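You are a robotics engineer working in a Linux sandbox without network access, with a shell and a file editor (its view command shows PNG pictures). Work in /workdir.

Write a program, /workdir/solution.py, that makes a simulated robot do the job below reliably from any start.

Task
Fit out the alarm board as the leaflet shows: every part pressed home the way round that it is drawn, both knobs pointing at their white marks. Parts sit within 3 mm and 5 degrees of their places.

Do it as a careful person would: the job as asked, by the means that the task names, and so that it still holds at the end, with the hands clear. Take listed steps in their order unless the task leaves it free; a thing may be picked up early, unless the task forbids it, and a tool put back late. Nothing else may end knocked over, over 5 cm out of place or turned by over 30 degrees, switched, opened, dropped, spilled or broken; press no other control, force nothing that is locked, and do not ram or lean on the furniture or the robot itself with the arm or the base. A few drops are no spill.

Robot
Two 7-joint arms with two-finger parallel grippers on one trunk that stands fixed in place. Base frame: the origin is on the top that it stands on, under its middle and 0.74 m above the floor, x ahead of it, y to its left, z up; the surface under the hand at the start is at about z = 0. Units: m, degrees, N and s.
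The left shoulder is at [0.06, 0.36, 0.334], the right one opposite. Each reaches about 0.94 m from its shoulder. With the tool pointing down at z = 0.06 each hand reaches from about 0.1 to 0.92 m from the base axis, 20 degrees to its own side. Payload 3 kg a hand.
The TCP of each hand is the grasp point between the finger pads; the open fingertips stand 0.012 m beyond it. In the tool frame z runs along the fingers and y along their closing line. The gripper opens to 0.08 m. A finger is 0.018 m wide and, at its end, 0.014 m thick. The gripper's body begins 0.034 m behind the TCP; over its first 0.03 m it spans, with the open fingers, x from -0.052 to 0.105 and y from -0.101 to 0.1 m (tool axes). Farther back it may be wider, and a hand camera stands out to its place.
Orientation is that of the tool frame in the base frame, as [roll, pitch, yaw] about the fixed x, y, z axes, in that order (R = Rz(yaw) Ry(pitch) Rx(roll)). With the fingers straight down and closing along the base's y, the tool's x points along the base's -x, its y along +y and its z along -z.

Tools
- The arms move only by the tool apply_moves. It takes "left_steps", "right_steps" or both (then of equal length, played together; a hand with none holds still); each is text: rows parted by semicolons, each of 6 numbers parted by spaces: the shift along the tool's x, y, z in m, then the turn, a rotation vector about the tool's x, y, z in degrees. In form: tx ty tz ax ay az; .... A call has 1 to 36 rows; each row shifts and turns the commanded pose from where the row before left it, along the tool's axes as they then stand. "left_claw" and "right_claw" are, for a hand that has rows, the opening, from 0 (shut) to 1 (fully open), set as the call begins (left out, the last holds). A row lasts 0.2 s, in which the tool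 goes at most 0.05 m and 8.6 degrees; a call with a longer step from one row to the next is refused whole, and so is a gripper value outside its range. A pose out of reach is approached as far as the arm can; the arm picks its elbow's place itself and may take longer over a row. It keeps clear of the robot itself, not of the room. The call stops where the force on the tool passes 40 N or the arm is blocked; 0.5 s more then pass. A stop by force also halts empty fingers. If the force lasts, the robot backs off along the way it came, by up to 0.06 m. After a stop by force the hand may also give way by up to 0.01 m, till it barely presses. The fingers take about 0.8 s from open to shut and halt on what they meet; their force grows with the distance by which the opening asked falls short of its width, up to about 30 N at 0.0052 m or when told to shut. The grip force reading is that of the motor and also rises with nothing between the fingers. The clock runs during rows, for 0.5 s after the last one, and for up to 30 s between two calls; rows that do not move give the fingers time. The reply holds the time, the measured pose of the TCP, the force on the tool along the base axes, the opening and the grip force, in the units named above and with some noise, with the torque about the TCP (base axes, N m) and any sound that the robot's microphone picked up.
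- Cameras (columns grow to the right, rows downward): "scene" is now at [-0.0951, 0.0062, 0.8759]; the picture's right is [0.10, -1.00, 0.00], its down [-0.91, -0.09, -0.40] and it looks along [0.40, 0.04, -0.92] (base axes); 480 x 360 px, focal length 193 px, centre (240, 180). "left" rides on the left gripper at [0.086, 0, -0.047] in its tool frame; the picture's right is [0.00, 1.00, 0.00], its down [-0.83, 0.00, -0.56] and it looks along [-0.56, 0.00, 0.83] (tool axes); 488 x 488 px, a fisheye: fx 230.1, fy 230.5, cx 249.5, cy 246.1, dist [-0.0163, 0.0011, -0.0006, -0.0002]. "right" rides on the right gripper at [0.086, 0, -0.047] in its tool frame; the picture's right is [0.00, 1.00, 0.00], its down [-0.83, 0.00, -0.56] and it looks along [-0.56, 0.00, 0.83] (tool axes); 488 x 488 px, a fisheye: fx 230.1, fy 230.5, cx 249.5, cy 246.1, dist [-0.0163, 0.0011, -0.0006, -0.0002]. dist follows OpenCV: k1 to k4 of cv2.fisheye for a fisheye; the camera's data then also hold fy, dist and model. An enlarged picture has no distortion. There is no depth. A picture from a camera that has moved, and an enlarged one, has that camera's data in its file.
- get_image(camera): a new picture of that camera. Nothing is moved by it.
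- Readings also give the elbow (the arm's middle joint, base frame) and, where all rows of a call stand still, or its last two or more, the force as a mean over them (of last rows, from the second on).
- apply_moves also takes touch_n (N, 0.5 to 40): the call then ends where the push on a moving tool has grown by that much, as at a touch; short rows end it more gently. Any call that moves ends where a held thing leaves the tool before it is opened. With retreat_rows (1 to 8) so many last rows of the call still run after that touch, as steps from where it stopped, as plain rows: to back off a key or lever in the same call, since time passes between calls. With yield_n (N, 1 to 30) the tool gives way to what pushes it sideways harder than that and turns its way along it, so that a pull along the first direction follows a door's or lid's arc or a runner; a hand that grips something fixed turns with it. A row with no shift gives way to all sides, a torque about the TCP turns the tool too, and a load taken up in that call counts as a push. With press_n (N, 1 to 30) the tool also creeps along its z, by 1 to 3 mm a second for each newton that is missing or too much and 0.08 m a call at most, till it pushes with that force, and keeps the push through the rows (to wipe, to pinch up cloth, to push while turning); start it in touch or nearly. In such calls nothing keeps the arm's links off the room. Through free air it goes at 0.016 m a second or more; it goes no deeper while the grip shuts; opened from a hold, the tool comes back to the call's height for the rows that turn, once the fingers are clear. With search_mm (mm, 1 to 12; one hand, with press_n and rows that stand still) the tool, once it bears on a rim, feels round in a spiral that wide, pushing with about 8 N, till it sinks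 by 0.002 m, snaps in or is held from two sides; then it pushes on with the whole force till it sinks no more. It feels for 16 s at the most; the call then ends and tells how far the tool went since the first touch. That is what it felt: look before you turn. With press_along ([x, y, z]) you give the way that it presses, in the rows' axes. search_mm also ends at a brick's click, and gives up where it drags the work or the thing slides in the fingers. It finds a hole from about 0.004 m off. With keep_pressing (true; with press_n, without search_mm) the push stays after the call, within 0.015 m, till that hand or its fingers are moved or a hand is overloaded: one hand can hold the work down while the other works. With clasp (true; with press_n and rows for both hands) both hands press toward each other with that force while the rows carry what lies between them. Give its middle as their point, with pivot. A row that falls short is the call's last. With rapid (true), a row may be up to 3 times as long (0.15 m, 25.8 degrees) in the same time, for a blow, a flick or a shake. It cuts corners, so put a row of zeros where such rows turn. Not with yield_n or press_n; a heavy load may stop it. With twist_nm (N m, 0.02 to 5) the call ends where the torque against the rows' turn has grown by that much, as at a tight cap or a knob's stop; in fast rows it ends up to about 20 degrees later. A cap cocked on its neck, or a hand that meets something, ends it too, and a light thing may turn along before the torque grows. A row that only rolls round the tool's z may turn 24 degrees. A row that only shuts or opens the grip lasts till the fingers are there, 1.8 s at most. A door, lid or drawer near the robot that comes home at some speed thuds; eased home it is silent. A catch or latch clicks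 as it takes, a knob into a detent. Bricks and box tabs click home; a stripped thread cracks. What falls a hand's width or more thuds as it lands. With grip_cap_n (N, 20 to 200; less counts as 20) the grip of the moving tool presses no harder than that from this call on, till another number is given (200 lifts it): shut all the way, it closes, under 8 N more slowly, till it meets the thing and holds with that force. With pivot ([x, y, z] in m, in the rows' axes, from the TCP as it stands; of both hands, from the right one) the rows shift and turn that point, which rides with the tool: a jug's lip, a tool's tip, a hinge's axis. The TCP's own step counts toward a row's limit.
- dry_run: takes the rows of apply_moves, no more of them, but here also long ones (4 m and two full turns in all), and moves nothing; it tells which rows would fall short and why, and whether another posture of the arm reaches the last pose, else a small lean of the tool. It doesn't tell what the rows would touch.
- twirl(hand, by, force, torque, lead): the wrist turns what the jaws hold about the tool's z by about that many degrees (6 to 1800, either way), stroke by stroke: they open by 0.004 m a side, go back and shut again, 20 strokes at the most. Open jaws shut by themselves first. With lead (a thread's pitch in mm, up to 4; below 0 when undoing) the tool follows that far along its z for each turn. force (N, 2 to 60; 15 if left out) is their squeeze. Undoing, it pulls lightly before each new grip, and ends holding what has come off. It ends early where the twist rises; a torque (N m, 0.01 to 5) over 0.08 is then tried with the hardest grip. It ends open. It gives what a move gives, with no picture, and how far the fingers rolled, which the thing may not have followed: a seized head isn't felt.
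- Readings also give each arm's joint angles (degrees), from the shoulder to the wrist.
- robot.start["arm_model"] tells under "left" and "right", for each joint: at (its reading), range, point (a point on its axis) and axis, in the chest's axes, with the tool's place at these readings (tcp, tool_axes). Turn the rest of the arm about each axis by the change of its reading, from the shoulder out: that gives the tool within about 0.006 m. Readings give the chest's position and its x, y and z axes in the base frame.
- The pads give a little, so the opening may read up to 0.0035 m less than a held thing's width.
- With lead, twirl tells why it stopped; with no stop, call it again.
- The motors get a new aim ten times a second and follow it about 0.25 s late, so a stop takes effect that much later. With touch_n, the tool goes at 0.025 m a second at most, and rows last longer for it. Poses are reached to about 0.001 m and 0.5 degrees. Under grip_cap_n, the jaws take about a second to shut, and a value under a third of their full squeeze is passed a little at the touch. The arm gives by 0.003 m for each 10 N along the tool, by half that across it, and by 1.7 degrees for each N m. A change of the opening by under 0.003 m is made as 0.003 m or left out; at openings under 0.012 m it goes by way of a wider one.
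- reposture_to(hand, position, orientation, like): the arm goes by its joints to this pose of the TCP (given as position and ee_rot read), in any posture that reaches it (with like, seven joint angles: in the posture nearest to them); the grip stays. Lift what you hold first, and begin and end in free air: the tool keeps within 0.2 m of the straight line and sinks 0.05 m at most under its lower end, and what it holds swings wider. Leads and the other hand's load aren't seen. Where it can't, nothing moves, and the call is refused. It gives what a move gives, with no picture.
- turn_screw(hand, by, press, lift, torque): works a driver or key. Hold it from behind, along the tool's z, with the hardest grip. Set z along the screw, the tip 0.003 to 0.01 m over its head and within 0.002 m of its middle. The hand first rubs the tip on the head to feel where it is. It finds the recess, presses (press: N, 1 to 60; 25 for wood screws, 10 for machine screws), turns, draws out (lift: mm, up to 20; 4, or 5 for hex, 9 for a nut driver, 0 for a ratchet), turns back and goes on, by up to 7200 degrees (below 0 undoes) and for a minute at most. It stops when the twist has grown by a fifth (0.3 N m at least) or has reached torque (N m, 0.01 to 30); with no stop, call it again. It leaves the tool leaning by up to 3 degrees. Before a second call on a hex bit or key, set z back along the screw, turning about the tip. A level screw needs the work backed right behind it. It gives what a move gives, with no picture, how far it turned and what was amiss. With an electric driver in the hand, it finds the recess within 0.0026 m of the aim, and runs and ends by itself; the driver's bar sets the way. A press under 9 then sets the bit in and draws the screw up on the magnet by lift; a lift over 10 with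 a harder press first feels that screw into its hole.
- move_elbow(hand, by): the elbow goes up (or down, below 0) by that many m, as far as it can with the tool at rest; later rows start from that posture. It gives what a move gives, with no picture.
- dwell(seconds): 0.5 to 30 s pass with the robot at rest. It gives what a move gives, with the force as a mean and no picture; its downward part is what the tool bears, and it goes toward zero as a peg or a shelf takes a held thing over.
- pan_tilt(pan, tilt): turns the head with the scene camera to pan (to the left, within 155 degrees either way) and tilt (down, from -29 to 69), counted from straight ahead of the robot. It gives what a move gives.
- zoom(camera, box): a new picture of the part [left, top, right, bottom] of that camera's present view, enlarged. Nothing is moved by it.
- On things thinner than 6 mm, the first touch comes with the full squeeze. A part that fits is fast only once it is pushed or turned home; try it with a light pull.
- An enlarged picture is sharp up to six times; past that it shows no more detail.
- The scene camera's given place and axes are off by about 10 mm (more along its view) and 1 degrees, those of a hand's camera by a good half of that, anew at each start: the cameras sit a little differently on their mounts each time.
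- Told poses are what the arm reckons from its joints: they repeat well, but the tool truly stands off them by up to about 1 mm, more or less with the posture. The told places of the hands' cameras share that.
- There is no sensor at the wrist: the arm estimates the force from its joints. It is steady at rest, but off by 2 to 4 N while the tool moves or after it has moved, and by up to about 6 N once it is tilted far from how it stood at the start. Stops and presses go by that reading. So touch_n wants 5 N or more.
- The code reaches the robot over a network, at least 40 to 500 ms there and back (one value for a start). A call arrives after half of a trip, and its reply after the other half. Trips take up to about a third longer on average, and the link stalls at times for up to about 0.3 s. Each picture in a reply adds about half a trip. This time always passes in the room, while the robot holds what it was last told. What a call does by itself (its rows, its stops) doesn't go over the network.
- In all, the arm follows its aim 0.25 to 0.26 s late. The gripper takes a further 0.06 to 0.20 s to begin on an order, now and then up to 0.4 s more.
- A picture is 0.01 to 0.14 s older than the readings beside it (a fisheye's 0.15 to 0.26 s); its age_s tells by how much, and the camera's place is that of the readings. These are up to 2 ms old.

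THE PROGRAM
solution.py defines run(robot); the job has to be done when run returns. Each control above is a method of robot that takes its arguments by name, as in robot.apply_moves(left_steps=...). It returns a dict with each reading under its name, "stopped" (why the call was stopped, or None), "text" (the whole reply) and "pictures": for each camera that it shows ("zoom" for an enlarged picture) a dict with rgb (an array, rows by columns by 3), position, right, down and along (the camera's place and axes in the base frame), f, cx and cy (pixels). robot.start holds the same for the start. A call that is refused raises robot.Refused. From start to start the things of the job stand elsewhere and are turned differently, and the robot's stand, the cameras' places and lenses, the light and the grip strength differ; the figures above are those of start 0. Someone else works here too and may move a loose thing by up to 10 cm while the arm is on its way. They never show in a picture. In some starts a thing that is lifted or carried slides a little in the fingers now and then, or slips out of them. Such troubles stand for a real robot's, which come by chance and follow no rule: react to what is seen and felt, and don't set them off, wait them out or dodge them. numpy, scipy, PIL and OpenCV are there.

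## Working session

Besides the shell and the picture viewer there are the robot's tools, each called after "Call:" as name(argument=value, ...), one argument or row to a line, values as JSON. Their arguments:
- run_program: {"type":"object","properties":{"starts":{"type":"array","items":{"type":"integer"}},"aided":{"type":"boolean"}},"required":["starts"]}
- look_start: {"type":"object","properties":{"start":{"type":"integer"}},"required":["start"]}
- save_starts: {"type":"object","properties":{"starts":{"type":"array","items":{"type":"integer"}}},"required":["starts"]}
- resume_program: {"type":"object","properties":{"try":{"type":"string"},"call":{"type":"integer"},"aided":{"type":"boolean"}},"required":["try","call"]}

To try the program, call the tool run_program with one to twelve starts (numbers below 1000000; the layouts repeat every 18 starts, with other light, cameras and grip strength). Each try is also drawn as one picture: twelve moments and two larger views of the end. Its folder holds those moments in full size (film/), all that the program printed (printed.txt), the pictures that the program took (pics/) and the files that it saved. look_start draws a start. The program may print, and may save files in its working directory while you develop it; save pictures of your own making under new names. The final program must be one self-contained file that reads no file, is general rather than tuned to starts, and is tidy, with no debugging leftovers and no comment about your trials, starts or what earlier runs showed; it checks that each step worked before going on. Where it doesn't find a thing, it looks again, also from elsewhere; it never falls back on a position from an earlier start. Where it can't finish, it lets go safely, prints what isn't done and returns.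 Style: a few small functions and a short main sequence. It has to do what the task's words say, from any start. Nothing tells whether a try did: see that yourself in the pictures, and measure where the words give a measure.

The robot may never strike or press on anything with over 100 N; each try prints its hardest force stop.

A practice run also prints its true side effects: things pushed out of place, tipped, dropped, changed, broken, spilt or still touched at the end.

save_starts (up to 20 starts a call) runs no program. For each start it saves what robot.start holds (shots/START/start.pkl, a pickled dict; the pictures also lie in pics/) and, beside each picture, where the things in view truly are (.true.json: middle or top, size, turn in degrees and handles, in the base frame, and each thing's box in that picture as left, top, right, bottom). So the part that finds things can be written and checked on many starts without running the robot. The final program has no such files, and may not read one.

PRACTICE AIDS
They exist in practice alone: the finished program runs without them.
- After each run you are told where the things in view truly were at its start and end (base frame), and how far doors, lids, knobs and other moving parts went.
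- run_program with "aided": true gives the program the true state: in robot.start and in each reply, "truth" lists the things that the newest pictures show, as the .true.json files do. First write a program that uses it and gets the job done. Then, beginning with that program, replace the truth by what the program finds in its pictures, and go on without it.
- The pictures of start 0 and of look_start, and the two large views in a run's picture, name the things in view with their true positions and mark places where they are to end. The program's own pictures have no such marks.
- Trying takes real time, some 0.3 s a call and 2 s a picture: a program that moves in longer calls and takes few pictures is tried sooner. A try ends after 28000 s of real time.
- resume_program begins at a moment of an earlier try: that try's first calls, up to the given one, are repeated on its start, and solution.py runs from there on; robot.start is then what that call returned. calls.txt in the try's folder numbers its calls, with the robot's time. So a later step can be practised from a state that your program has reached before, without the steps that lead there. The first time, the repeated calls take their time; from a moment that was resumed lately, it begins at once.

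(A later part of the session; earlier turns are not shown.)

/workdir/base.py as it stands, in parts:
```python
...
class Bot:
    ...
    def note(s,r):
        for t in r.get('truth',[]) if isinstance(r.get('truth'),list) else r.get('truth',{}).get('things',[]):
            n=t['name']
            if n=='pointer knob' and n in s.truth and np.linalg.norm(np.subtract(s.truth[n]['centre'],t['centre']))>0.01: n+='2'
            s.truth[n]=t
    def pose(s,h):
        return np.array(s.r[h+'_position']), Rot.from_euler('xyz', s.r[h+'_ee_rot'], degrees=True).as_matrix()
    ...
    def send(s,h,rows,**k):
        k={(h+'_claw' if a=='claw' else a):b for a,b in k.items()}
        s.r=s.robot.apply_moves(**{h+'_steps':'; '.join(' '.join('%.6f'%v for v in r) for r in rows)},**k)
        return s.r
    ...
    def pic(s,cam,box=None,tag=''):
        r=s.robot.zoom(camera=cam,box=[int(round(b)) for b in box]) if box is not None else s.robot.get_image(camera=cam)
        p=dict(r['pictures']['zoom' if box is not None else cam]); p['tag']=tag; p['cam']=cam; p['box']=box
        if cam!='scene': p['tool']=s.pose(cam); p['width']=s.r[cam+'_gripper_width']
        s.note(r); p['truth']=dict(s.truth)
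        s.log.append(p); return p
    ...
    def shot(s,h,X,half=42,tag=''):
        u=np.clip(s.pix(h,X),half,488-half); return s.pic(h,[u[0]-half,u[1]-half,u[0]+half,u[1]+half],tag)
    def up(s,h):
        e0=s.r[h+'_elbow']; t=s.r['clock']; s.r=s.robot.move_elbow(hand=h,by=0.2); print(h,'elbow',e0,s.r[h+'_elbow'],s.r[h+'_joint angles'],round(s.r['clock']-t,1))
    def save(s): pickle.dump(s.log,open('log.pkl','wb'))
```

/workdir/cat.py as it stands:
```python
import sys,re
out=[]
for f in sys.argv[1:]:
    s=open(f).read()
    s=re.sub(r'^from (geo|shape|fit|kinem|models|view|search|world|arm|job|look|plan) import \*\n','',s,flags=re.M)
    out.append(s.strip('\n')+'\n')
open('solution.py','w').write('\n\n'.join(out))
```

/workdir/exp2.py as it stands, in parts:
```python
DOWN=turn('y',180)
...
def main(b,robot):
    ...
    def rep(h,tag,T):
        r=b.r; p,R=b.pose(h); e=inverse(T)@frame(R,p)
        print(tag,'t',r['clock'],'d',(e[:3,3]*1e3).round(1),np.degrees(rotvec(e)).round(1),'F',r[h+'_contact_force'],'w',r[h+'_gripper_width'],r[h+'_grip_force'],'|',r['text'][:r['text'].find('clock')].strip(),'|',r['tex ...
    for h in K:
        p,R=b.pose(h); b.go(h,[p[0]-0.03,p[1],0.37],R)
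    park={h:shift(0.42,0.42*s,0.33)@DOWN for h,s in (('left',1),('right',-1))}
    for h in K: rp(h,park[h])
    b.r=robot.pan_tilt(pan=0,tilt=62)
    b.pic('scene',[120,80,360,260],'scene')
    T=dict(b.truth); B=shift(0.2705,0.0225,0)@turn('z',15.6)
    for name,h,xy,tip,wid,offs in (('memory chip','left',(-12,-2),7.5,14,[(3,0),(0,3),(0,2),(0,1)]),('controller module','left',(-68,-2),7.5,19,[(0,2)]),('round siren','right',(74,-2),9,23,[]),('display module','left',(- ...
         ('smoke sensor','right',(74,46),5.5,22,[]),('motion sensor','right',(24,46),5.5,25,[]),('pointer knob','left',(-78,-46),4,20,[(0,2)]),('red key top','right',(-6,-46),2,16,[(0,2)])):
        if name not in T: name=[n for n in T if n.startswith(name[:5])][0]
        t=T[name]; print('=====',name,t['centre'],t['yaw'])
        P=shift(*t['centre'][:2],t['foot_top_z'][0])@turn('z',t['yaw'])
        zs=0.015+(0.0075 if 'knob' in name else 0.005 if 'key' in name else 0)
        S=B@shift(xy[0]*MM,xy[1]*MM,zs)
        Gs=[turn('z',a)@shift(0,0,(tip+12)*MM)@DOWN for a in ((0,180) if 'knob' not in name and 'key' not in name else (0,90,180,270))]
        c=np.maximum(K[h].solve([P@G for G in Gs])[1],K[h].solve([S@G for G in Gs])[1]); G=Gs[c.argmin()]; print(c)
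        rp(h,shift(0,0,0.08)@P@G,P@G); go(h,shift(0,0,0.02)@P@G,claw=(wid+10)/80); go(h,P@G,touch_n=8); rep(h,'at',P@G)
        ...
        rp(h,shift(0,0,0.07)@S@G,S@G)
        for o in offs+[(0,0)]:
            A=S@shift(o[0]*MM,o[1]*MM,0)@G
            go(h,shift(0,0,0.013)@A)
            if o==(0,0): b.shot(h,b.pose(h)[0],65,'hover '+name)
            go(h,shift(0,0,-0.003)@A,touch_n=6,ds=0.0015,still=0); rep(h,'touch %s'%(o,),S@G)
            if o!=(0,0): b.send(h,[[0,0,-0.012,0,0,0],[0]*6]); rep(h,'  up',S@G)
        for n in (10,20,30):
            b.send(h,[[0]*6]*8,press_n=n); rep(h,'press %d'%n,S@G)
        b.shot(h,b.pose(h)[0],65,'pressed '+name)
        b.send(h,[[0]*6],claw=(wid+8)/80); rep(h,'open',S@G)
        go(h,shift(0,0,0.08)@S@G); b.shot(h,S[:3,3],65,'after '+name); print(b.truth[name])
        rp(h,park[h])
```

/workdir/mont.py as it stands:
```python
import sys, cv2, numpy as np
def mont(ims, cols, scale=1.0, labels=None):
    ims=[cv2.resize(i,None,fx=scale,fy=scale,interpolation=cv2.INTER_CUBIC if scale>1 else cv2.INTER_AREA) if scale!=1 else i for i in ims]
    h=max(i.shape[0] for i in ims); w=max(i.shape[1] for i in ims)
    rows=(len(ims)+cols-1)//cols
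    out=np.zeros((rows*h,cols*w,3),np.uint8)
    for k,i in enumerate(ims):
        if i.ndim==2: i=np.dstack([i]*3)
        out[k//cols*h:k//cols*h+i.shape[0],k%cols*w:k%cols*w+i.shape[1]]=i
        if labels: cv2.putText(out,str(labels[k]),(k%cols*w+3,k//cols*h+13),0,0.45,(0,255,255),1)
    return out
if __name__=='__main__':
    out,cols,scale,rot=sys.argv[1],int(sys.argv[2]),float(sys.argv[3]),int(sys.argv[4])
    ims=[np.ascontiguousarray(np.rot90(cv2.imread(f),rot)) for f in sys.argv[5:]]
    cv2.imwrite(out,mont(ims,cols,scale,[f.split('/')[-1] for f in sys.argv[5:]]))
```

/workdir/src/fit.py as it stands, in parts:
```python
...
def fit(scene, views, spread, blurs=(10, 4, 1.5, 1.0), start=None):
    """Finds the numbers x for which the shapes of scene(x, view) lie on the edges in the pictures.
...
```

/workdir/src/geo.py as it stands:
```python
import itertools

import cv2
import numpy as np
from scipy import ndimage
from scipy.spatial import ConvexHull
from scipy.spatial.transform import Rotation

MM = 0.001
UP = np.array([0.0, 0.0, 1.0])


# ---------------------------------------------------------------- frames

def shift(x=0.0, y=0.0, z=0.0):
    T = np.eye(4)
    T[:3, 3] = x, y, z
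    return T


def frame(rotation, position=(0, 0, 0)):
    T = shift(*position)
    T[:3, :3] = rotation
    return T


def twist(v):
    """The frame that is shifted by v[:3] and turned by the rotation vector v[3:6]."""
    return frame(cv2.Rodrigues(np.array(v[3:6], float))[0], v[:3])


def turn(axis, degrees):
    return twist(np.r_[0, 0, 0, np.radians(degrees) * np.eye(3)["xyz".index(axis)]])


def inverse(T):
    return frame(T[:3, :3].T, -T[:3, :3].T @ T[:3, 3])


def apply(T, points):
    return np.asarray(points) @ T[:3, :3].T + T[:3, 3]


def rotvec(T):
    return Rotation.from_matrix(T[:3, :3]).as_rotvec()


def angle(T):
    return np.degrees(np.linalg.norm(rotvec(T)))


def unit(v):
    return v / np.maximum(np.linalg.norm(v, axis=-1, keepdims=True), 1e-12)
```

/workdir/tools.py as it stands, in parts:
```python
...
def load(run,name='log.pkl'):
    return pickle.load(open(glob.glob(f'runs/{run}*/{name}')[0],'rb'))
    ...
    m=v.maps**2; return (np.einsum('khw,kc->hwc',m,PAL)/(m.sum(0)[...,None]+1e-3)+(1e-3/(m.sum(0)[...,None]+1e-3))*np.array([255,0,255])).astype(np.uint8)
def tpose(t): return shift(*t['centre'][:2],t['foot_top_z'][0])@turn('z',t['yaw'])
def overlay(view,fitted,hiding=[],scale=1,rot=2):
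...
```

View /workdir/tmp/a.png

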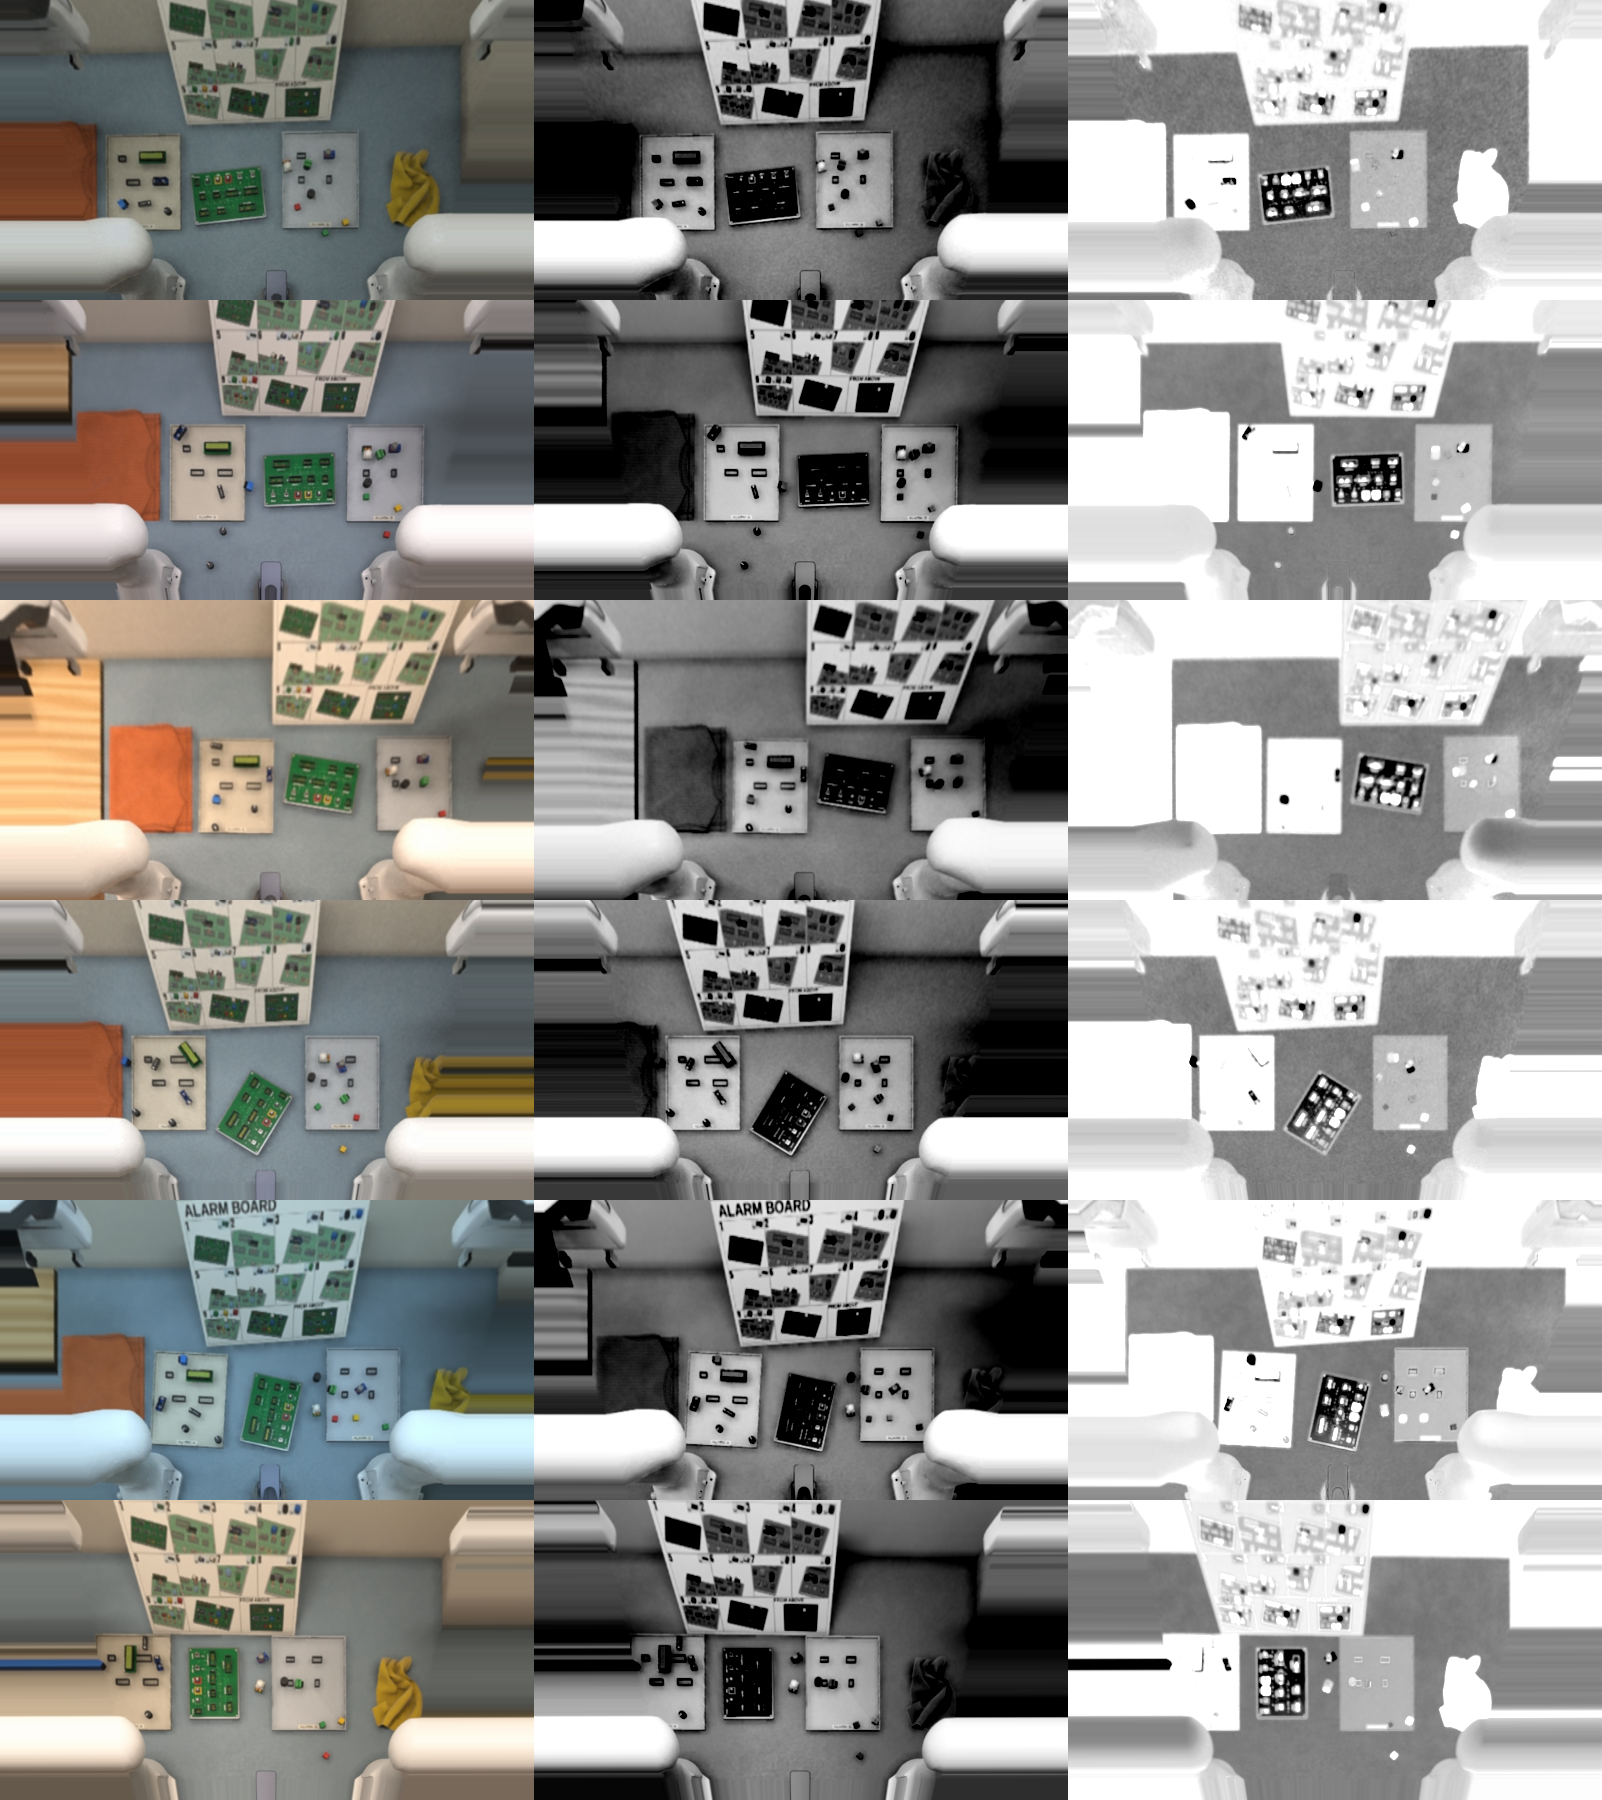

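```bash
cd /workdir
cp src/kinem.py tmp/kinem_numeric.py && cat > src/kinem.py <<'E'
from geo import *
# ---------------------------------------------------------------- arm kinematics

def spins(axis, angles):
    cross = np.cross(np.eye(3), axis)
    return np.eye(3) + np.sin(angles)[:, None, None] * cross + (1 - np.cos(angles))[:, None, None] * cross @ cross


def angle_about(axis, a, b):
    """The turn about an axis that takes a toward b."""
    return np.arctan2(np.cross(a, b) @ axis, (a * b).sum(-1) - (a @ axis) * (b @ axis))


def two_turns(first, second, a, b, branch):
    """The turns about two square axes that together take a to b; nan where there are none."""
    between = (b @ first)[..., None] * first + (a @ second)[..., None] * second
    rest = (a * a).sum(-1) - (between * between).sum(-1)
    between = between + (branch * np.sqrt(np.where(rest < 0, np.nan, rest)))[:, None] * np.cross(first, second)
    return angle_about(first, between, b), angle_about(second, a, between)


class Kinematics:
    """Forward and inverse kinematics of one arm, for many postures at once."""

    def __init__(self, start, side):
        model, chest = start["arm_model"][side], np.array(start["chest position"])
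        self.rest, self.limits = np.radians(model["at"]), np.radians(model["range"]).T
        self.points, self.axes = np.array(model["point"]) + chest, unit(np.array(model["axis"]))
        self.tool = frame(np.array(model["tool_axes"]).T, model["tcp"] + chest)

    def forward(self, q):
        """For rows of joint angles: the tool's poses, and the middles of balls that cover the arm from the elbow on."""
        T, points, axes = np.tile(np.eye(4), (len(q), 1, 1)), [], []
        for point, axis, change in zip(self.points, self.axes, (q - self.rest).T):
            points.append(T[:, :3, :3] @ point + T[:, :3, 3])
            axes.append(T[:, :3, :3] @ axis)
            T[:, :3, :3] = T[:, :3, :3] @ spins(axis, change)
            T[:, :3, 3] = points[-1] - T[:, :3, :3] @ point
        T = T @ self.tool
        balls = [points[3] + part * (points[4] - points[3]) + side * 0.06 * axes[3 if part < 0.5 else 5]
                 for part in (0, 0.35, 0.7, 1) for side in (-1, 1)]
        return T, np.stack(balls + [points[6] - back * T[:, :3, 2] for back in (-0.02, 0.07, 0.13)], 1)

    def postures(self, pose):
        """Rows of joint angles that reach a pose, found for each degree of the last joint."""
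        (shoulder, _, _, elbow, wrist, _, hand), axes = self.points, self.axes
        last, wrist_branch, shoulder_branch = (grid.ravel() for grid in np.meshgrid(
            np.arange(*self.limits[:, 6], np.radians(1)) - self.rest[6], (-1, 1), (-1, 1)))
        whole = pose @ inverse(self.tool)
        seen = spins(axes[6], last) @ (apply(inverse(whole), shoulder) - hand) + hand - wrist
        fore, upper = wrist - elbow, shoulder - elbow
        cosine = (fore @ fore + upper @ upper - (seen * seen).sum(1)) / (2 * np.linalg.norm(fore) * np.linalg.norm(upper))
        bent = angle_about(axes[3], fore, upper)
        bend = bent - np.sign(bent) * np.arccos(np.where(np.abs(cosine) < 0.985, cosine, np.nan))
        lower = [bend, *two_turns(axes[4], axes[5], seen, spins(axes[3], -bend) @ upper - fore, wrist_branch), last]
        R = whole[:3, :3]
        for axis, change in zip(axes[:2:-1], lower[::-1]):
            R = R @ spins(axis, -change)
        swing, lean = two_turns(axes[0], axes[1], axes[2], R @ axes[2], shoulder_branch)
        roll = angle_about(axes[2], axes[1], spins(axes[1], -lean) @ spins(axes[0], -swing) @ R @ axes[1])
        q = (np.array([swing, lean, roll, *lower]).T + self.rest - self.limits[0]) % (2 * np.pi) + self.limits[0]
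        return q[((q > self.limits[0] + 0.06) & (q < self.limits[1] - 0.06)).all(1)]

    def strain(self, q):
        """How awkward postures are: near a joint's limit, or with the elbow or the wrist swung out."""
        gap = np.minimum(q - self.limits[0], self.limits[1] - q)
        near = np.maximum(0, 1 - gap / np.radians([20, 20, 20, 12, 20, 20, 25]))
        return (near ** 2 + [0.03, 0, 0.25, 0, 0.08, 0, 0.01] * q ** 2).sum(1)
E
cat > t8.py <<'E'
from tools import *
from kinem import *
s=pickle.load(open('shots/0/start.pkl','rb')); DOWN=turn('y',180)
for h in('left','right'):
    K=Kinematics(s,h); sg=1 if h=='left' else -1
    for p in ([0.45,0.1,0.03],[0.244,0.283,0.02],[0.1,0.18,0.02],[0.153,0.452,0.02],[0.33,-0.3,0.02],[0.36,0.36,0.55],[0.244,0.283,0.1],[0.244,0.283,0.2]):
        for yaw in (0,90):
            T=shift(p[0],p[1]*sg,p[2])@turn('z',yaw)@DOWN
            t=time.time(); q=K.postures(T); dt=time.time()-t
            if not len(q): print(h,p,yaw,'none'); continue
            c=K.strain(q); F,b=K.forward(q); i=c.argmin()
            print(h,p,yaw,len(q),'%.1fms'%(dt*1e3),'err %.2f'%(np.abs(F[:,:3,3]-T[:3,3]).max()*1e3),np.degrees(q[i]).round(),'%.2f'%c[i],(b[i,0]+b[i,1])/2)
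E
python3 t8.py
```

```text
left [0.45, 0.1, 0.03] 0 152 2.5ms err 0.08 [ 31.  24.   2. 141.  -3.  14.  36.] 0.01 [0.23 0.25 0.59]
left [0.45, 0.1, 0.03] 90 109 2.1ms err 0.08 [ 66.  28. -26. 139.  38.  19.  96.] 0.16 [0.18 0.18 0.58]
left [0.244, 0.283, 0.02] 0 127 2.0ms err 0.08 [ 44.  17.  -3. 164. 134.   1. -92.] 0.50 [0.19 0.24 0.61]
left [0.244, 0.283, 0.02] 90 169 2.0ms err 0.08 [ 43.  17.  -2. 163. 134.   1.  -3.] 0.47 [0.19 0.24 0.61]
left [0.1, 0.18, 0.02] 0 141 2.1ms err 0.08 [ 96.  17.  -2. 164. 144.   1. -50.] 0.62 [0.04 0.19 0.61]
left [0.1, 0.18, 0.02] 90 141 2.0ms err 0.08 [  57.   17.    3.  164. -143.    1.  -67.] 0.57 [0.15 0.21 0.61]
left [0.153, 0.452, 0.02] 0 13 2.0ms err 0.01 [ -71.   15.    9.  171. -157.    6.   95.] 1.61 [0.13 0.51 0.62]
left [0.153, 0.452, 0.02] 90 13 2.0ms err 0.01 [-19.  15.  -9. 171. 157.   6. -95.] 1.58 [0.21 0.42 0.62]
left [0.33, -0.3, 0.02] 0 106 2.0ms err 0.07 [65. 54.  3. 83. -4. 43. 70.] 0.05 [0.18 0.08 0.45]
left [0.33, -0.3, 0.02] 90 55 2.0ms err 0.07 [  47.   58.   26.   82.  -31.   47. -186.] 0.21 [0.24 0.11 0.44]
left [0.36, 0.36, 0.55] 0 335 2.1ms err 0.07 [  0. -43.  -0. 125.  -0.  98.  -0.] 0.00 [-0.1   0.36  0.62]
left [0.36, 0.36, 0.55] 90 256 2.1ms err 0.07 [ -4. -43.   2. 125.   2.  98.  88.] 0.02 [-0.1   0.35  0.62]
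left [0.244, 0.283, 0.1] 0 148 2.0ms err 0.06 [ -57.   11.   92.  164.  146.  -20. -113.] 1.39 [0.16 0.36 0.65]
left [0.244, 0.283, 0.1] 90 208 2.0ms err 0.07 [ -76.  -12.   86.  164. -143.  -20. -116.] 1.33 [0.13 0.28 0.64]
left [0.244, 0.283, 0.2] 0 none
left [0.244, 0.283, 0.2] 90 none
right [0.45, 0.1, 0.03] 0 148 2.0ms err 0.10 [ 31.  24.   2. 141.  -3.  14.  36.] 0.01 [ 0.23 -0.25  0.59]
right [0.45, 0.1, 0.03] 90 150 2.0ms err 0.10 [ 29.  24.   4. 141.  -6.  15. -52.] 0.02 [ 0.24 -0.26  0.59]
right [0.244, 0.283, 0.02] 0 129 2.1ms err 0.11 [ 44.  17.  -2. 164. 134.   1. -92.] 0.50 [ 0.19 -0.24  0.61]
right [0.244, 0.283, 0.02] 90 158 2.0ms err 0.11 [   1.   17.    3.  164. -133.    1.   47.] 0.46 [ 0.23 -0.35  0.61]
right [0.1, 0.18, 0.02] 0 141 2.2ms err 0.11 [ 96.  17.  -2. 164. 144.   1. -50.] 0.62 [ 0.04 -0.19  0.61]
right [0.1, 0.18, 0.02] 90 117 2.2ms err 0.11 [  43.   16.   12.  167. -132.    4.   97.] 0.66 [ 0.17 -0.23  0.61]
right [0.153, 0.452, 0.02] 0 12 2.1ms err 0.01 [ -70.   15.    9.  170. -157.    6.   96.] 1.65 [ 0.13 -0.51  0.62]
right [0.153, 0.452, 0.02] 90 12 2.0ms err 0.01 [-19.  15.  -9. 171. 157.   6.  85.] 1.58 [ 0.21 -0.42  0.62]
right [0.33, -0.3, 0.02] 0 102 2.1ms err 0.12 [65. 54.  3. 83. -4. 43. 70.] 0.05 [ 0.18 -0.08  0.45]
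right [0.33, -0.3, 0.02] 90 102 2.1ms err 0.12 [ 64.  54.   5.  83.  -6.  43. -19.] 0.04 [ 0.19 -0.08  0.45]
right [0.36, 0.36, 0.55] 0 336 2.0ms err 0.10 [ -0. -43.   0. 125.   0.  98.  -0.] 0.00 [-0.1  -0.36  0.62]
right [0.36, 0.36, 0.55] 90 336 2.0ms err 0.10 [  4. -43.  -2. 125.  -2.  98. -88.] 0.02 [-0.1  -0.37  0.62]
right [0.244, 0.283, 0.1] 0 148 2.0ms err 0.08 [ -57.   11.   92.  164.  146.  -20. -113.] 1.38 [ 0.16 -0.36  0.65]
right [0.244, 0.283, 0.1] 90 178 2.0ms err 0.09 [ -76.  -13.   86.  165. -142.  -21.   63.] 1.30 [ 0.13 -0.28  0.64]
right [0.244, 0.283, 0.2] 0 none
right [0.244, 0.283, 0.2] 90 none
```

```bash
cd /workdir && cat > exp3.py <<'E'
DOWN=turn('y',180)
def run(robot):
    b=Bot(robot)
    try: main(b,robot)
    finally: b.save()
def main(b,robot):
    K={h:Kinematics(robot.start,h) for h in ('left','right')}
    def best(h,T):
        q=K[h].postures(T)
        if not len(q): return None,np.inf
        c=K[h].strain(q); return q[c.argmin()],c.min()
    def rp(h,T):
        q,s=best(h,T)
        if s>0.6: print('no ik',h,T[:3,3],s); return False
        b.r=robot.reposture_to(hand=h,position=T[:3,3].tolist(),orientation=Rotation.from_matrix(T[:3,:3]).as_euler('xyz',degrees=True).tolist(),like=np.degrees(q).tolist())
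        return True
    def go(h,T,**k): return b.go(h,T[:3,3],T[:3,:3],**k)
    def rep(h,tag,T):
        r=b.r; p,R=b.pose(h); e=inverse(T)@frame(R,p)
        print(tag,(e[:3,3]*1e3).round(1),np.degrees(rotvec(e)).round(1),'F',r[h+'_contact_force'],'w',r[h+'_gripper_width'],'|',r['text'][:r['text'].find('clock')].strip()[:150],'|',r['text'][r['text'].find('head pan'):].split('\n',1)[1:],{k:r[k] for k in r if k not in robot.start and k!='truth'})
    for h in K:
        p,R=b.pose(h); b.go(h,[p[0]-0.03,p[1],0.37],R)
    park={h:shift(0.36,0.36*s,0.55)@DOWN for h,s in (('left',1),('right',-1))}
    for h in K: rp(h,park[h])
    b.r=robot.pan_tilt(pan=0,tilt=62)
    b.pic('scene',None,'scene'); b.pic('scene',[120,80,360,260],'scene')
    h='right'
    rp(h,shift(0.36,-0.1,0.25)@DOWN); b.pic(h,None,'pole'); b.shot(h,[0.02,0,0.15],130,'pole')
    rp(h,shift(0.25,-0.02,0.35)@turn('z',-60)@DOWN); b.pic(h,None,'pole')
    rp(h,shift(0.36,-0.22,0.12)@DOWN); b.shot(h,[0.3,-0.25,0],130,'keys')
    T=dict(b.truth)
    b.send(h,[[0]*6],claw=0.3)
    for yaw,ay,ax in ((0,0,0),(0,20,0),(0,35,0),(0,50,0),(0,57,0),(0,63,0),(0,70,0),(0,0,0),(180,-25,0),(180,-33,0),(180,-40,0),(180,-50,0),(180,-60,0),(180,0,0)):
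        R=turn('z',yaw)@turn('y',ay)@turn('x',ax)@DOWN
        for sg in (1,-1):
            R=turn('z',yaw)@turn('y',sg*ay)@DOWN
            if R[0,2]>=-1e-6: break
        x=0.64 if ay else 0.56
        if not rp(h,shift(x,-0.38,0.10)@R): continue
        b.send(h,[[0]*6])
        go(h,shift(x,-0.38,0.005)@R,touch_n=6,ds=0.004,still=0); z=b.pose(h)[0][2]
        print('tilt',yaw,ay,'camz %.2f'%R[2,0],'h %.1f'%(z*1e3),b.r[h+'_contact_force'],b.r[h+'_moment'],np.round(b.r[h+'_joint angles']))
        go(h,shift(x,-0.38,0.10)@R)
    rp(h,park[h])
    B=shift(0.2705,0.0225,0)@turn('z',15.6)
    for name,h,xy,tip,wid,wrong in (('memory chip','left',(-12,-2),7.5,14,0),('pointer knob','right',(-78,-46),4,20,0),('pointer knob2','right',(-40,-46),4,20,60),('red key top','right',(-6,-46),2,16,0)):
        t=T[name]; print('=====',name,t['centre'],t['yaw'])
        P=shift(*t['centre'][:2],t['foot_top_z'][0])@turn('z',t['yaw'])
        zs=0.015+(0.0075 if 'knob' in name else 0.005 if 'key' in name else 0)
        S=B@shift(xy[0]*MM,xy[1]*MM,zs)@turn('z',wrong)
        Gs=[turn('z',a)@shift(0,0,(tip+12)*MM)@DOWN for a in (0,180)]
        c=np.array([max(best(h,shift(0,0,0.06)@P@G)[1],best(h,shift(0,0,0.07)@S@G)[1]) for G in Gs]); G=Gs[c.argmin()]
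        if not rp(h,shift(0,0,0.06)@P@G): continue
        go(h,shift(0,0,0.02)@P@G,claw=(wid+10)/80); go(h,P@G,touch_n=8)
        b.send(h,[[0]*6],claw=0)
        go(h,shift(0,0,0.08)@P@G)
        b.shot(h,b.pose(h)[0],65,'own '+name)
        if not rp(h,shift(0,0,0.07)@S@G): return
        go(h,shift(0,0,0.013)@S@G)
        b.shot(h,b.pose(h)[0],65,'hover '+name)
        go(h,shift(0,0,-0.003)@S@G,touch_n=6,ds=0.0015,still=0); rep(h,'touch',S@G)
        for n in (12,25):
            b.send(h,[[0]*6]*8,press_n=n); rep(h,'press %d'%n,S@G)
        if wrong:
            b.send(h,[[0,0,0,0,0,5]]*12,press_n=8,twist_nm=0.3); rep(h,'twist',S@G)
            b.send(h,[[0]*6]*8,press_n=20); rep(h,'press',S@G)
        b.shot(h,b.pose(h)[0],65,'pressed '+name)
        b.send(h,[[0]*6],claw=(wid+8)/80)
        p,R=b.pose(h); b.go(h,p+[0,0,0.08],R); b.shot(h,S[:3,3],65,'after '+name)
        rp(h,park[h])
E
python3 cat.py src/geo.py src/kinem.py base.py exp3.py
```

```text
(no output)
```

Call:
run_program(
  starts=[0],
  aided=true,
)

```text
start 0: the program ran to its end; ended at 172 s after 84 calls; force stops 3, the hardest at 40 N; side effects: none; picture: runs/011_start0/film.png
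truly, at the start (base frame, m): alarm board middle [0.271, 0.023, 0.016], turned 16.0 degrees; memory chip middle [0.337, 0.282, 0.011], turned 8.0 degrees; controller module middle [0.328, 0.233, 0.014], turned -90.0 degrees; blue relay middle [0.31, 0.364, 0.014], turned 30.0 degrees; round siren middle [0.325, -0.199, 0.017], turned -35.0 degrees; display module middle [0.398, 0.256, 0.014], turned -90.0 degrees; motion sensor middle [0.406, -0.139, 0.019], turned 168.0 degrees; smoke sensor middle [0.392, -0.21, 0.017], turned -82.0 degrees; green terminal block middle [0.42, -0.081, 0.008], turned 137.0 degrees; pointer knob middle [0.244, 0.283, 0.013], turned -166.0 degrees; pointer knob middle [0.21, 0.234, 0.013], turned 105.0 degrees; alarm leaflet middle [0.607, 0.057, 0.133], turned -93.0 degrees; beige parts tray middle [0.328, 0.285, 0.007], turned -90.0 degrees; grey parts tray middle [0.349, -0.229, 0.007], turned -90.0 degrees; orange t-shirt middle [0.375, 0.566, 0.007], its own corners (two of the hem, then the upper outer ends) [[0.237, 0.434, 0.011], [0.512, 0.433, 0.011], [0.422, 0.542, 0.005], [0.328, 0.544, 0.005]], the middle of its top edge [0.375, 0.455, 0.006], 44% lying open
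truly, at the end (base frame, m): alarm board middle [0.271, 0.023, 0.016], turned 16.0 degrees; memory chip middle [0.337, 0.282, 0.011], turned 8.0 degrees; controller module middle [0.328, 0.233, 0.014], turned -90.0 degrees; blue relay middle [0.31, 0.364, 0.014], turned 30.0 degrees; round siren middle [0.325, -0.199, 0.017], turned -35.0 degrees; display module middle [0.398, 0.256, 0.014], turned -90.0 degrees; motion sensor middle [0.406, -0.139, 0.019], turned 168.0 degrees; smoke sensor middle [0.392, -0.21, 0.017], turned -82.0 degrees; green terminal block middle [0.42, -0.081, 0.008], turned 137.0 degrees; pointer knob middle [0.208, -0.043, 0.029], turned 16.0 degrees; pointer knob middle [0.245, -0.032, 0.029], turned 17.0 degrees; red key top middle [0.234, -0.319, 0.011], turned -30.0 degrees; yellow key top middle [0.246, -0.274, 0.011], turned -6.0 degrees; green key top middle [0.273, -0.307, 0.011], turned -105.0 degrees
oints allow a turn about the tool's z of": [120.0, -310.0], 'stops so far': '3, the hardest at 40 N'}
press 25 [-0.9  0.5  2.1] [ 0.  -0.1  0.3] F [1.6, -6.4, 27.1] w 0.0197 |  | ['heard: snap\nstops so far: 3, the hardest at 40 N'] {'left_mean force': [-1.47, -0.35, -0.05], 'right_mean force': [1.76, -4.94, 23.65], "right joints allow a turn about the tool's z of": [120.0, -310.0], 'heard': 'snap', 'stops so far': '3, the hardest at 40 N'}
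===== pointer knob2 [0.21, 0.234, 0.013] 105.0
STOP stopped in row 9 (right hand): the force on the tool changed by as much as was asked; the commanded pose now lies on the row's line, as far along as the tool got
touch [-1.2 -0.5 -2.3] [-0.1 -0.2 -0. ] F [-0.2, 1.0, 1.0] w 0.0196 |  | ["stops so far: 3, the hardest at 40 N\nstopped in row 9 (right hand): the force on the tool changed by as much as was asked; the commanded pose now lies on the row's line, as far along as the tool got"] {"right joints allow a turn about the tool's z of": [180.0, -240.0], 'stops so far': '3, the hardest at 40 N', 'stopped in row 9 (right hand)': "the force on the tool changed by as much as was asked; the commanded pose now lies on the row's line, as far along as the tool got"}
press 12 [-0.9 -0.5  0.5] [-0.  -0.4 -0. ] F [1.2, 2.8, 11.8] w 0.0196 |  | ['stops so far: 3, the hardest at 40 N'] {'left_mean force': [-1.22, -0.95, 0.26], 'right_mean force': [0.99, 2.98, 9.76], "right joints allow a turn about the tool's z of": [180.0, -250.0], 'stops so far': '3, the hardest at 40 N'}
press 25 [-1.  -0.6  2.2] [ 0.1 -0.5  0. ] F [0.4, -2.3, 27.3] w 0.0196 |  | ['heard: snap\nstops so far: 3, the hardest at 40 N'] {'left_mean force': [-1.24, -0.94, 0.25], 'right_mean force': [0.87, -1.18, 23.73], "right joints allow a turn about the tool's z of": [180.0, -250.0], 'heard': 'snap', 'stops so far': '3, the hardest at 40 N'}
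twist [-0.5 -1.   2.2] [-0.  -0.4 60. ] F [2.2, 1.7, 10.4] w 0.0196 |  | ['stops so far: 3, the hardest at 40 N'] {"right joints allow a turn about the tool's z of": [120.0, -310.0], 'stops so far': '3, the hardest at 40 N'}
press [-0.5 -1.   2.5] [-0.1 -0.5 60. ] F [0.4, -0.4, 17.7] w 0.0196 |  | ['stops so far: 3, the hardest at 40 N'] {'left_mean force': [-1.19, -0.93, 0.23], 'right_mean force': [0.69, -0.32, 18.95], "right joints allow a turn about the tool's z of": [120.0, -310.0], 'stops so far': '3, the hardest at 40 N'}
===== red key top [0.234, -0.319, 0.011] -30.0
no ik right [ 0.234 -0.319  0.079] 1.1671055703275102
```

```bash
cd /workdir && cut -c1-170 runs/011_start0/printed.txt | grep -v "^STOP stopped in row" | head -40; python3 - <<'E'
from tools import *
L=load('011')
ims=[np.ascontiguousarray(np.rot90(p['rgb'][...,::-1],0 if p['cam']=='scene' else 2)) for p in L]
cv2.imwrite('tmp/a.png',mont(ims,6,0.66,[p['tag'] for p in L]))
E
```

```text
tilt 0 0 camz -0.00 h 12.9 [0.6, 0.3, 2.0] [-0.16, 0.19, 0.06] [ -1.  30.  -1. 134.   1.  16.  -3.]
tilt 0 20 camz -0.34 h 15.1 [0.4, -0.2, 0.8] [-0.02, 0.23, 0.18] [ -3.  38.   2. 129.   3.  -6.  -5.]
tilt 0 35 camz -0.57 h 15.6 [-2.5, -2.1, 0.6] [0.34, 0.04, 0.14] [ -4.  43.   1. 133.  -2. -30.  -1.]
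no ik right [ 0.64 -0.38  0.1 ] 1.0062352949955682
no ik right [ 0.64 -0.38  0.1 ] inf
no ik right [ 0.64 -0.38  0.1 ] inf
no ik right [ 0.64 -0.38  0.1 ] inf
tilt 0 0 camz -0.00 h 13.6 [-1.0, 1.1, 2.2] [-0.11, -0.06, 0.02] [ -4.  30.   1. 134.  -2.  16.  -0.]
tilt 180 -25 camz 0.42 h 15.4 [0.1, -1.0, 2.6] [0.13, 0.29, 0.08] [  -0.   39.   -6.  130.  -20.  -15. -163.]
tilt 180 -33 camz 0.54 h 15.4 [-0.7, -0.4, 2.1] [0.18, 0.22, 0.04] [  -2.   42.   -2.  132.   -6.  -27. -177.]
tilt 180 -40 camz 0.64 h 15.5 [0.2, -0.1, -1.3] [0.07, 0.14, 0.07] [ 30.  43. -27. 116. 153.  18.  45.]
no ik right [ 0.64 -0.38  0.1 ] 0.9885281486671185
no ik right [ 0.64 -0.38  0.1 ] inf
tilt 180 0 camz -0.00 h 12.6 [0.1, -1.1, 2.0] [0.04, -0.03, 0.14] [  -6.   30.    3.  134.   -6.   16. -178.]
===== memory chip [0.337, 0.282, 0.011] 8.0
no ik left [0.337  0.282  0.0845] 0.98517055359187
===== pointer knob [0.244, 0.283, 0.013] -166.0
touch [ 0.1  0.7 -7.4] [-0.2 -0.4  0.2] F [0.5, 2.1, 0.6] w 0.0196 |  | ["stops so far: 3, the hardest at 40 N\nstopped in row 6 (right hand): the force on the tool chang
press 12 [-0.6  0.8  0.9] [-0.1  0.1  0.2] F [0.3, 0.0, 11.4] w 0.0196 |  | ['stops so far: 3, the hardest at 40 N'] {'left_mean force': [-1.47, -0.37, 0.02], 'right_mean
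press 25 [-0.9  0.5  2.1] [ 0.  -0.1  0.3] F [1.6, -6.4, 27.1] w 0.0197 |  | ['heard: snap\nstops so far: 3, the hardest at 40 N'] {'left_mean force': [-1.47, -0.35, -0.0
===== pointer knob2 [0.21, 0.234, 0.013] 105.0
touch [-1.2 -0.5 -2.3] [-0.1 -0.2 -0. ] F [-0.2, 1.0, 1.0] w 0.0196 |  | ["stops so far: 3, the hardest at 40 N\nstopped in row 9 (right hand): the force on the tool chan
press 12 [-0.9 -0.5  0.5] [-0.  -0.4 -0. ] F [1.2, 2.8, 11.8] w 0.0196 |  | ['stops so far: 3, the hardest at 40 N'] {'left_mean force': [-1.22, -0.95, 0.26], 'right_mean
press 25 [-1.  -0.6  2.2] [ 0.1 -0.5  0. ] F [0.4, -2.3, 27.3] w 0.0196 |  | ['heard: snap\nstops so far: 3, the hardest at 40 N'] {'left_mean force': [-1.24, -0.94, 0.25
twist [-0.5 -1.   2.2] [-0.  -0.4 60. ] F [2.2, 1.7, 10.4] w 0.0196 |  | ['stops so far: 3, the hardest at 40 N'] {"right joints allow a turn about the tool's z of": [120
press [-0.5 -1.   2.5] [-0.1 -0.5 60. ] F [0.4, -0.4, 17.7] w 0.0196 |  | ['stops so far: 3, the hardest at 40 N'] {'left_mean force': [-1.19, -0.93, 0.23], 'right_mean f
===== red key top [0.234, -0.319, 0.011] -30.0
no ik right [ 0.234 -0.319  0.079] 1.1671055703275102
```

View /workdir/tmp/a.png

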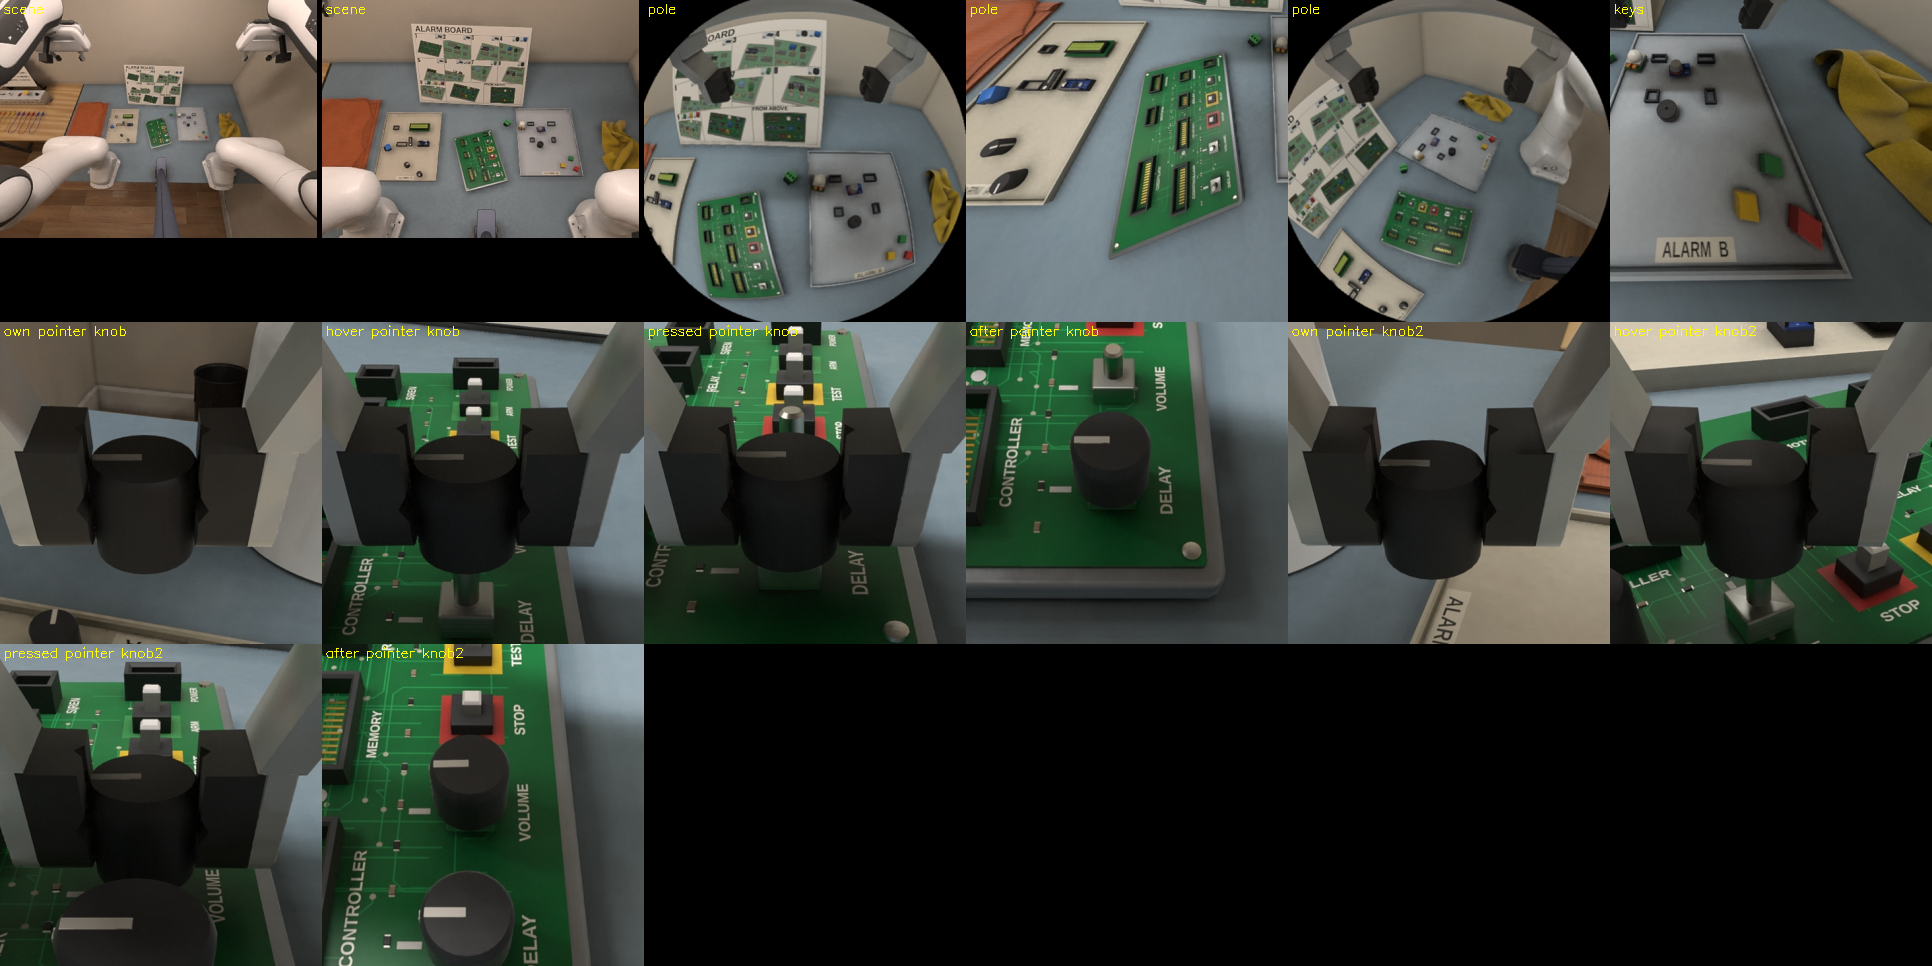

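```bash
cd /workdir && grep -n "STOP" runs/011_start0/printed.txt | cut -c1-260 | sort -t: -k2 | awk -F: '{print}' | cut -c1-200 | head -20; sed -n 1,60p runs/011_start0/calls.txt | cut -c1-160
```

```text
13:STOP stopped in row 23 (right hand): the force on the tool changed by as much as was asked; the commanded pose now lies on the row's line, as far along as the tool got
5:STOP stopped in row 23 (right hand): the force on the tool changed by as much as was asked; the commanded pose now lies on the row's line, as far along as the tool got
17:STOP stopped in row 23 (right hand): the force on the tool passed its limit at 40 N (the readings are from after the stop); the commanded pose is now the measured one
15:STOP stopped in row 24 (right hand): the force on the tool changed by as much as was asked; the commanded pose now lies on the row's line, as far along as the tool got
1:STOP stopped in row 24 (right hand): the force on the tool changed by as much as was asked; the commanded pose now lies on the row's line, as far along as the tool got
3:STOP stopped in row 24 (right hand): the force on the tool changed by as much as was asked; the commanded pose now lies on the row's line, as far along as the tool got
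11:STOP stopped in row 24 (right hand): the force on the tool passed its limit at 40 N (the readings are from after the stop); the commanded pose is now the measured one
21:STOP stopped in row 24 (right hand): the force on the tool passed its limit at 40 N (the readings are from after the stop); the commanded pose is now the measured one
26:STOP stopped in row 6 (right hand): the force on the tool changed by as much as was asked; the commanded pose now lies on the row's line, as far along as the tool got
31:STOP stopped in row 9 (right hand): the force on the tool changed by as much as was asked; the commanded pose now lies on the row's line, as far along as the tool got
1 1.4 s apply_moves
2 2.9 s apply_moves
3 4.5 s reposture_to
4 6.6 s reposture_to
5 7.8 s pan_tilt
6 7.9 s get_image
7 8.1 s zoom
8 10.3 s reposture_to
9 10.4 s get_image
10 10.6 s zoom
11 13.0 s reposture_to
12 13.1 s get_image
13 15.8 s reposture_to
14 15.9 s zoom
15 17.4 s apply_moves
16 19.3 s reposture_to
17 20.2 s apply_moves
18 25.7 s apply_moves
19 27.2 s apply_moves
20 28.6 s reposture_to
21 29.5 s apply_moves
22 34.9 s apply_moves
23 36.3 s apply_moves
24 37.8 s reposture_to
25 38.6 s apply_moves
26 44.0 s apply_moves
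27 45.4 s apply_moves
28 47.4 s reposture_to
29 48.3 s apply_moves
30 53.6 s apply_moves
31 55.0 s apply_moves
32 59.7 s reposture_to
33 60.6 s apply_moves
34 65.9 s apply_moves
35 67.4 s apply_moves
36 68.6 s reposture_to
37 69.5 s apply_moves
38 74.9 s apply_moves
39 76.3 s apply_moves
40 82.5 s reposture_to
41 83.3 s apply_moves
42 88.5 s apply_moves
43 90.0 s apply_moves
44 96.2 s reposture_to
45 97.1 s apply_moves
46 102.4 s apply_moves
47 103.8 s apply_moves
48 108.9 s reposture_to
49 112.4 s reposture_to
50 113.7 s apply_moves
51 115.5 s apply_moves
52 116.6 s apply_moves
53 118.0 s apply_moves
54 118.2 s zoom
55 123.0 s reposture_to
56 124.4 s apply_moves
57 124.5 s zoom
58 126.4 s apply_moves
59 128.7 s apply_moves
60 130.9 s apply_moves
```

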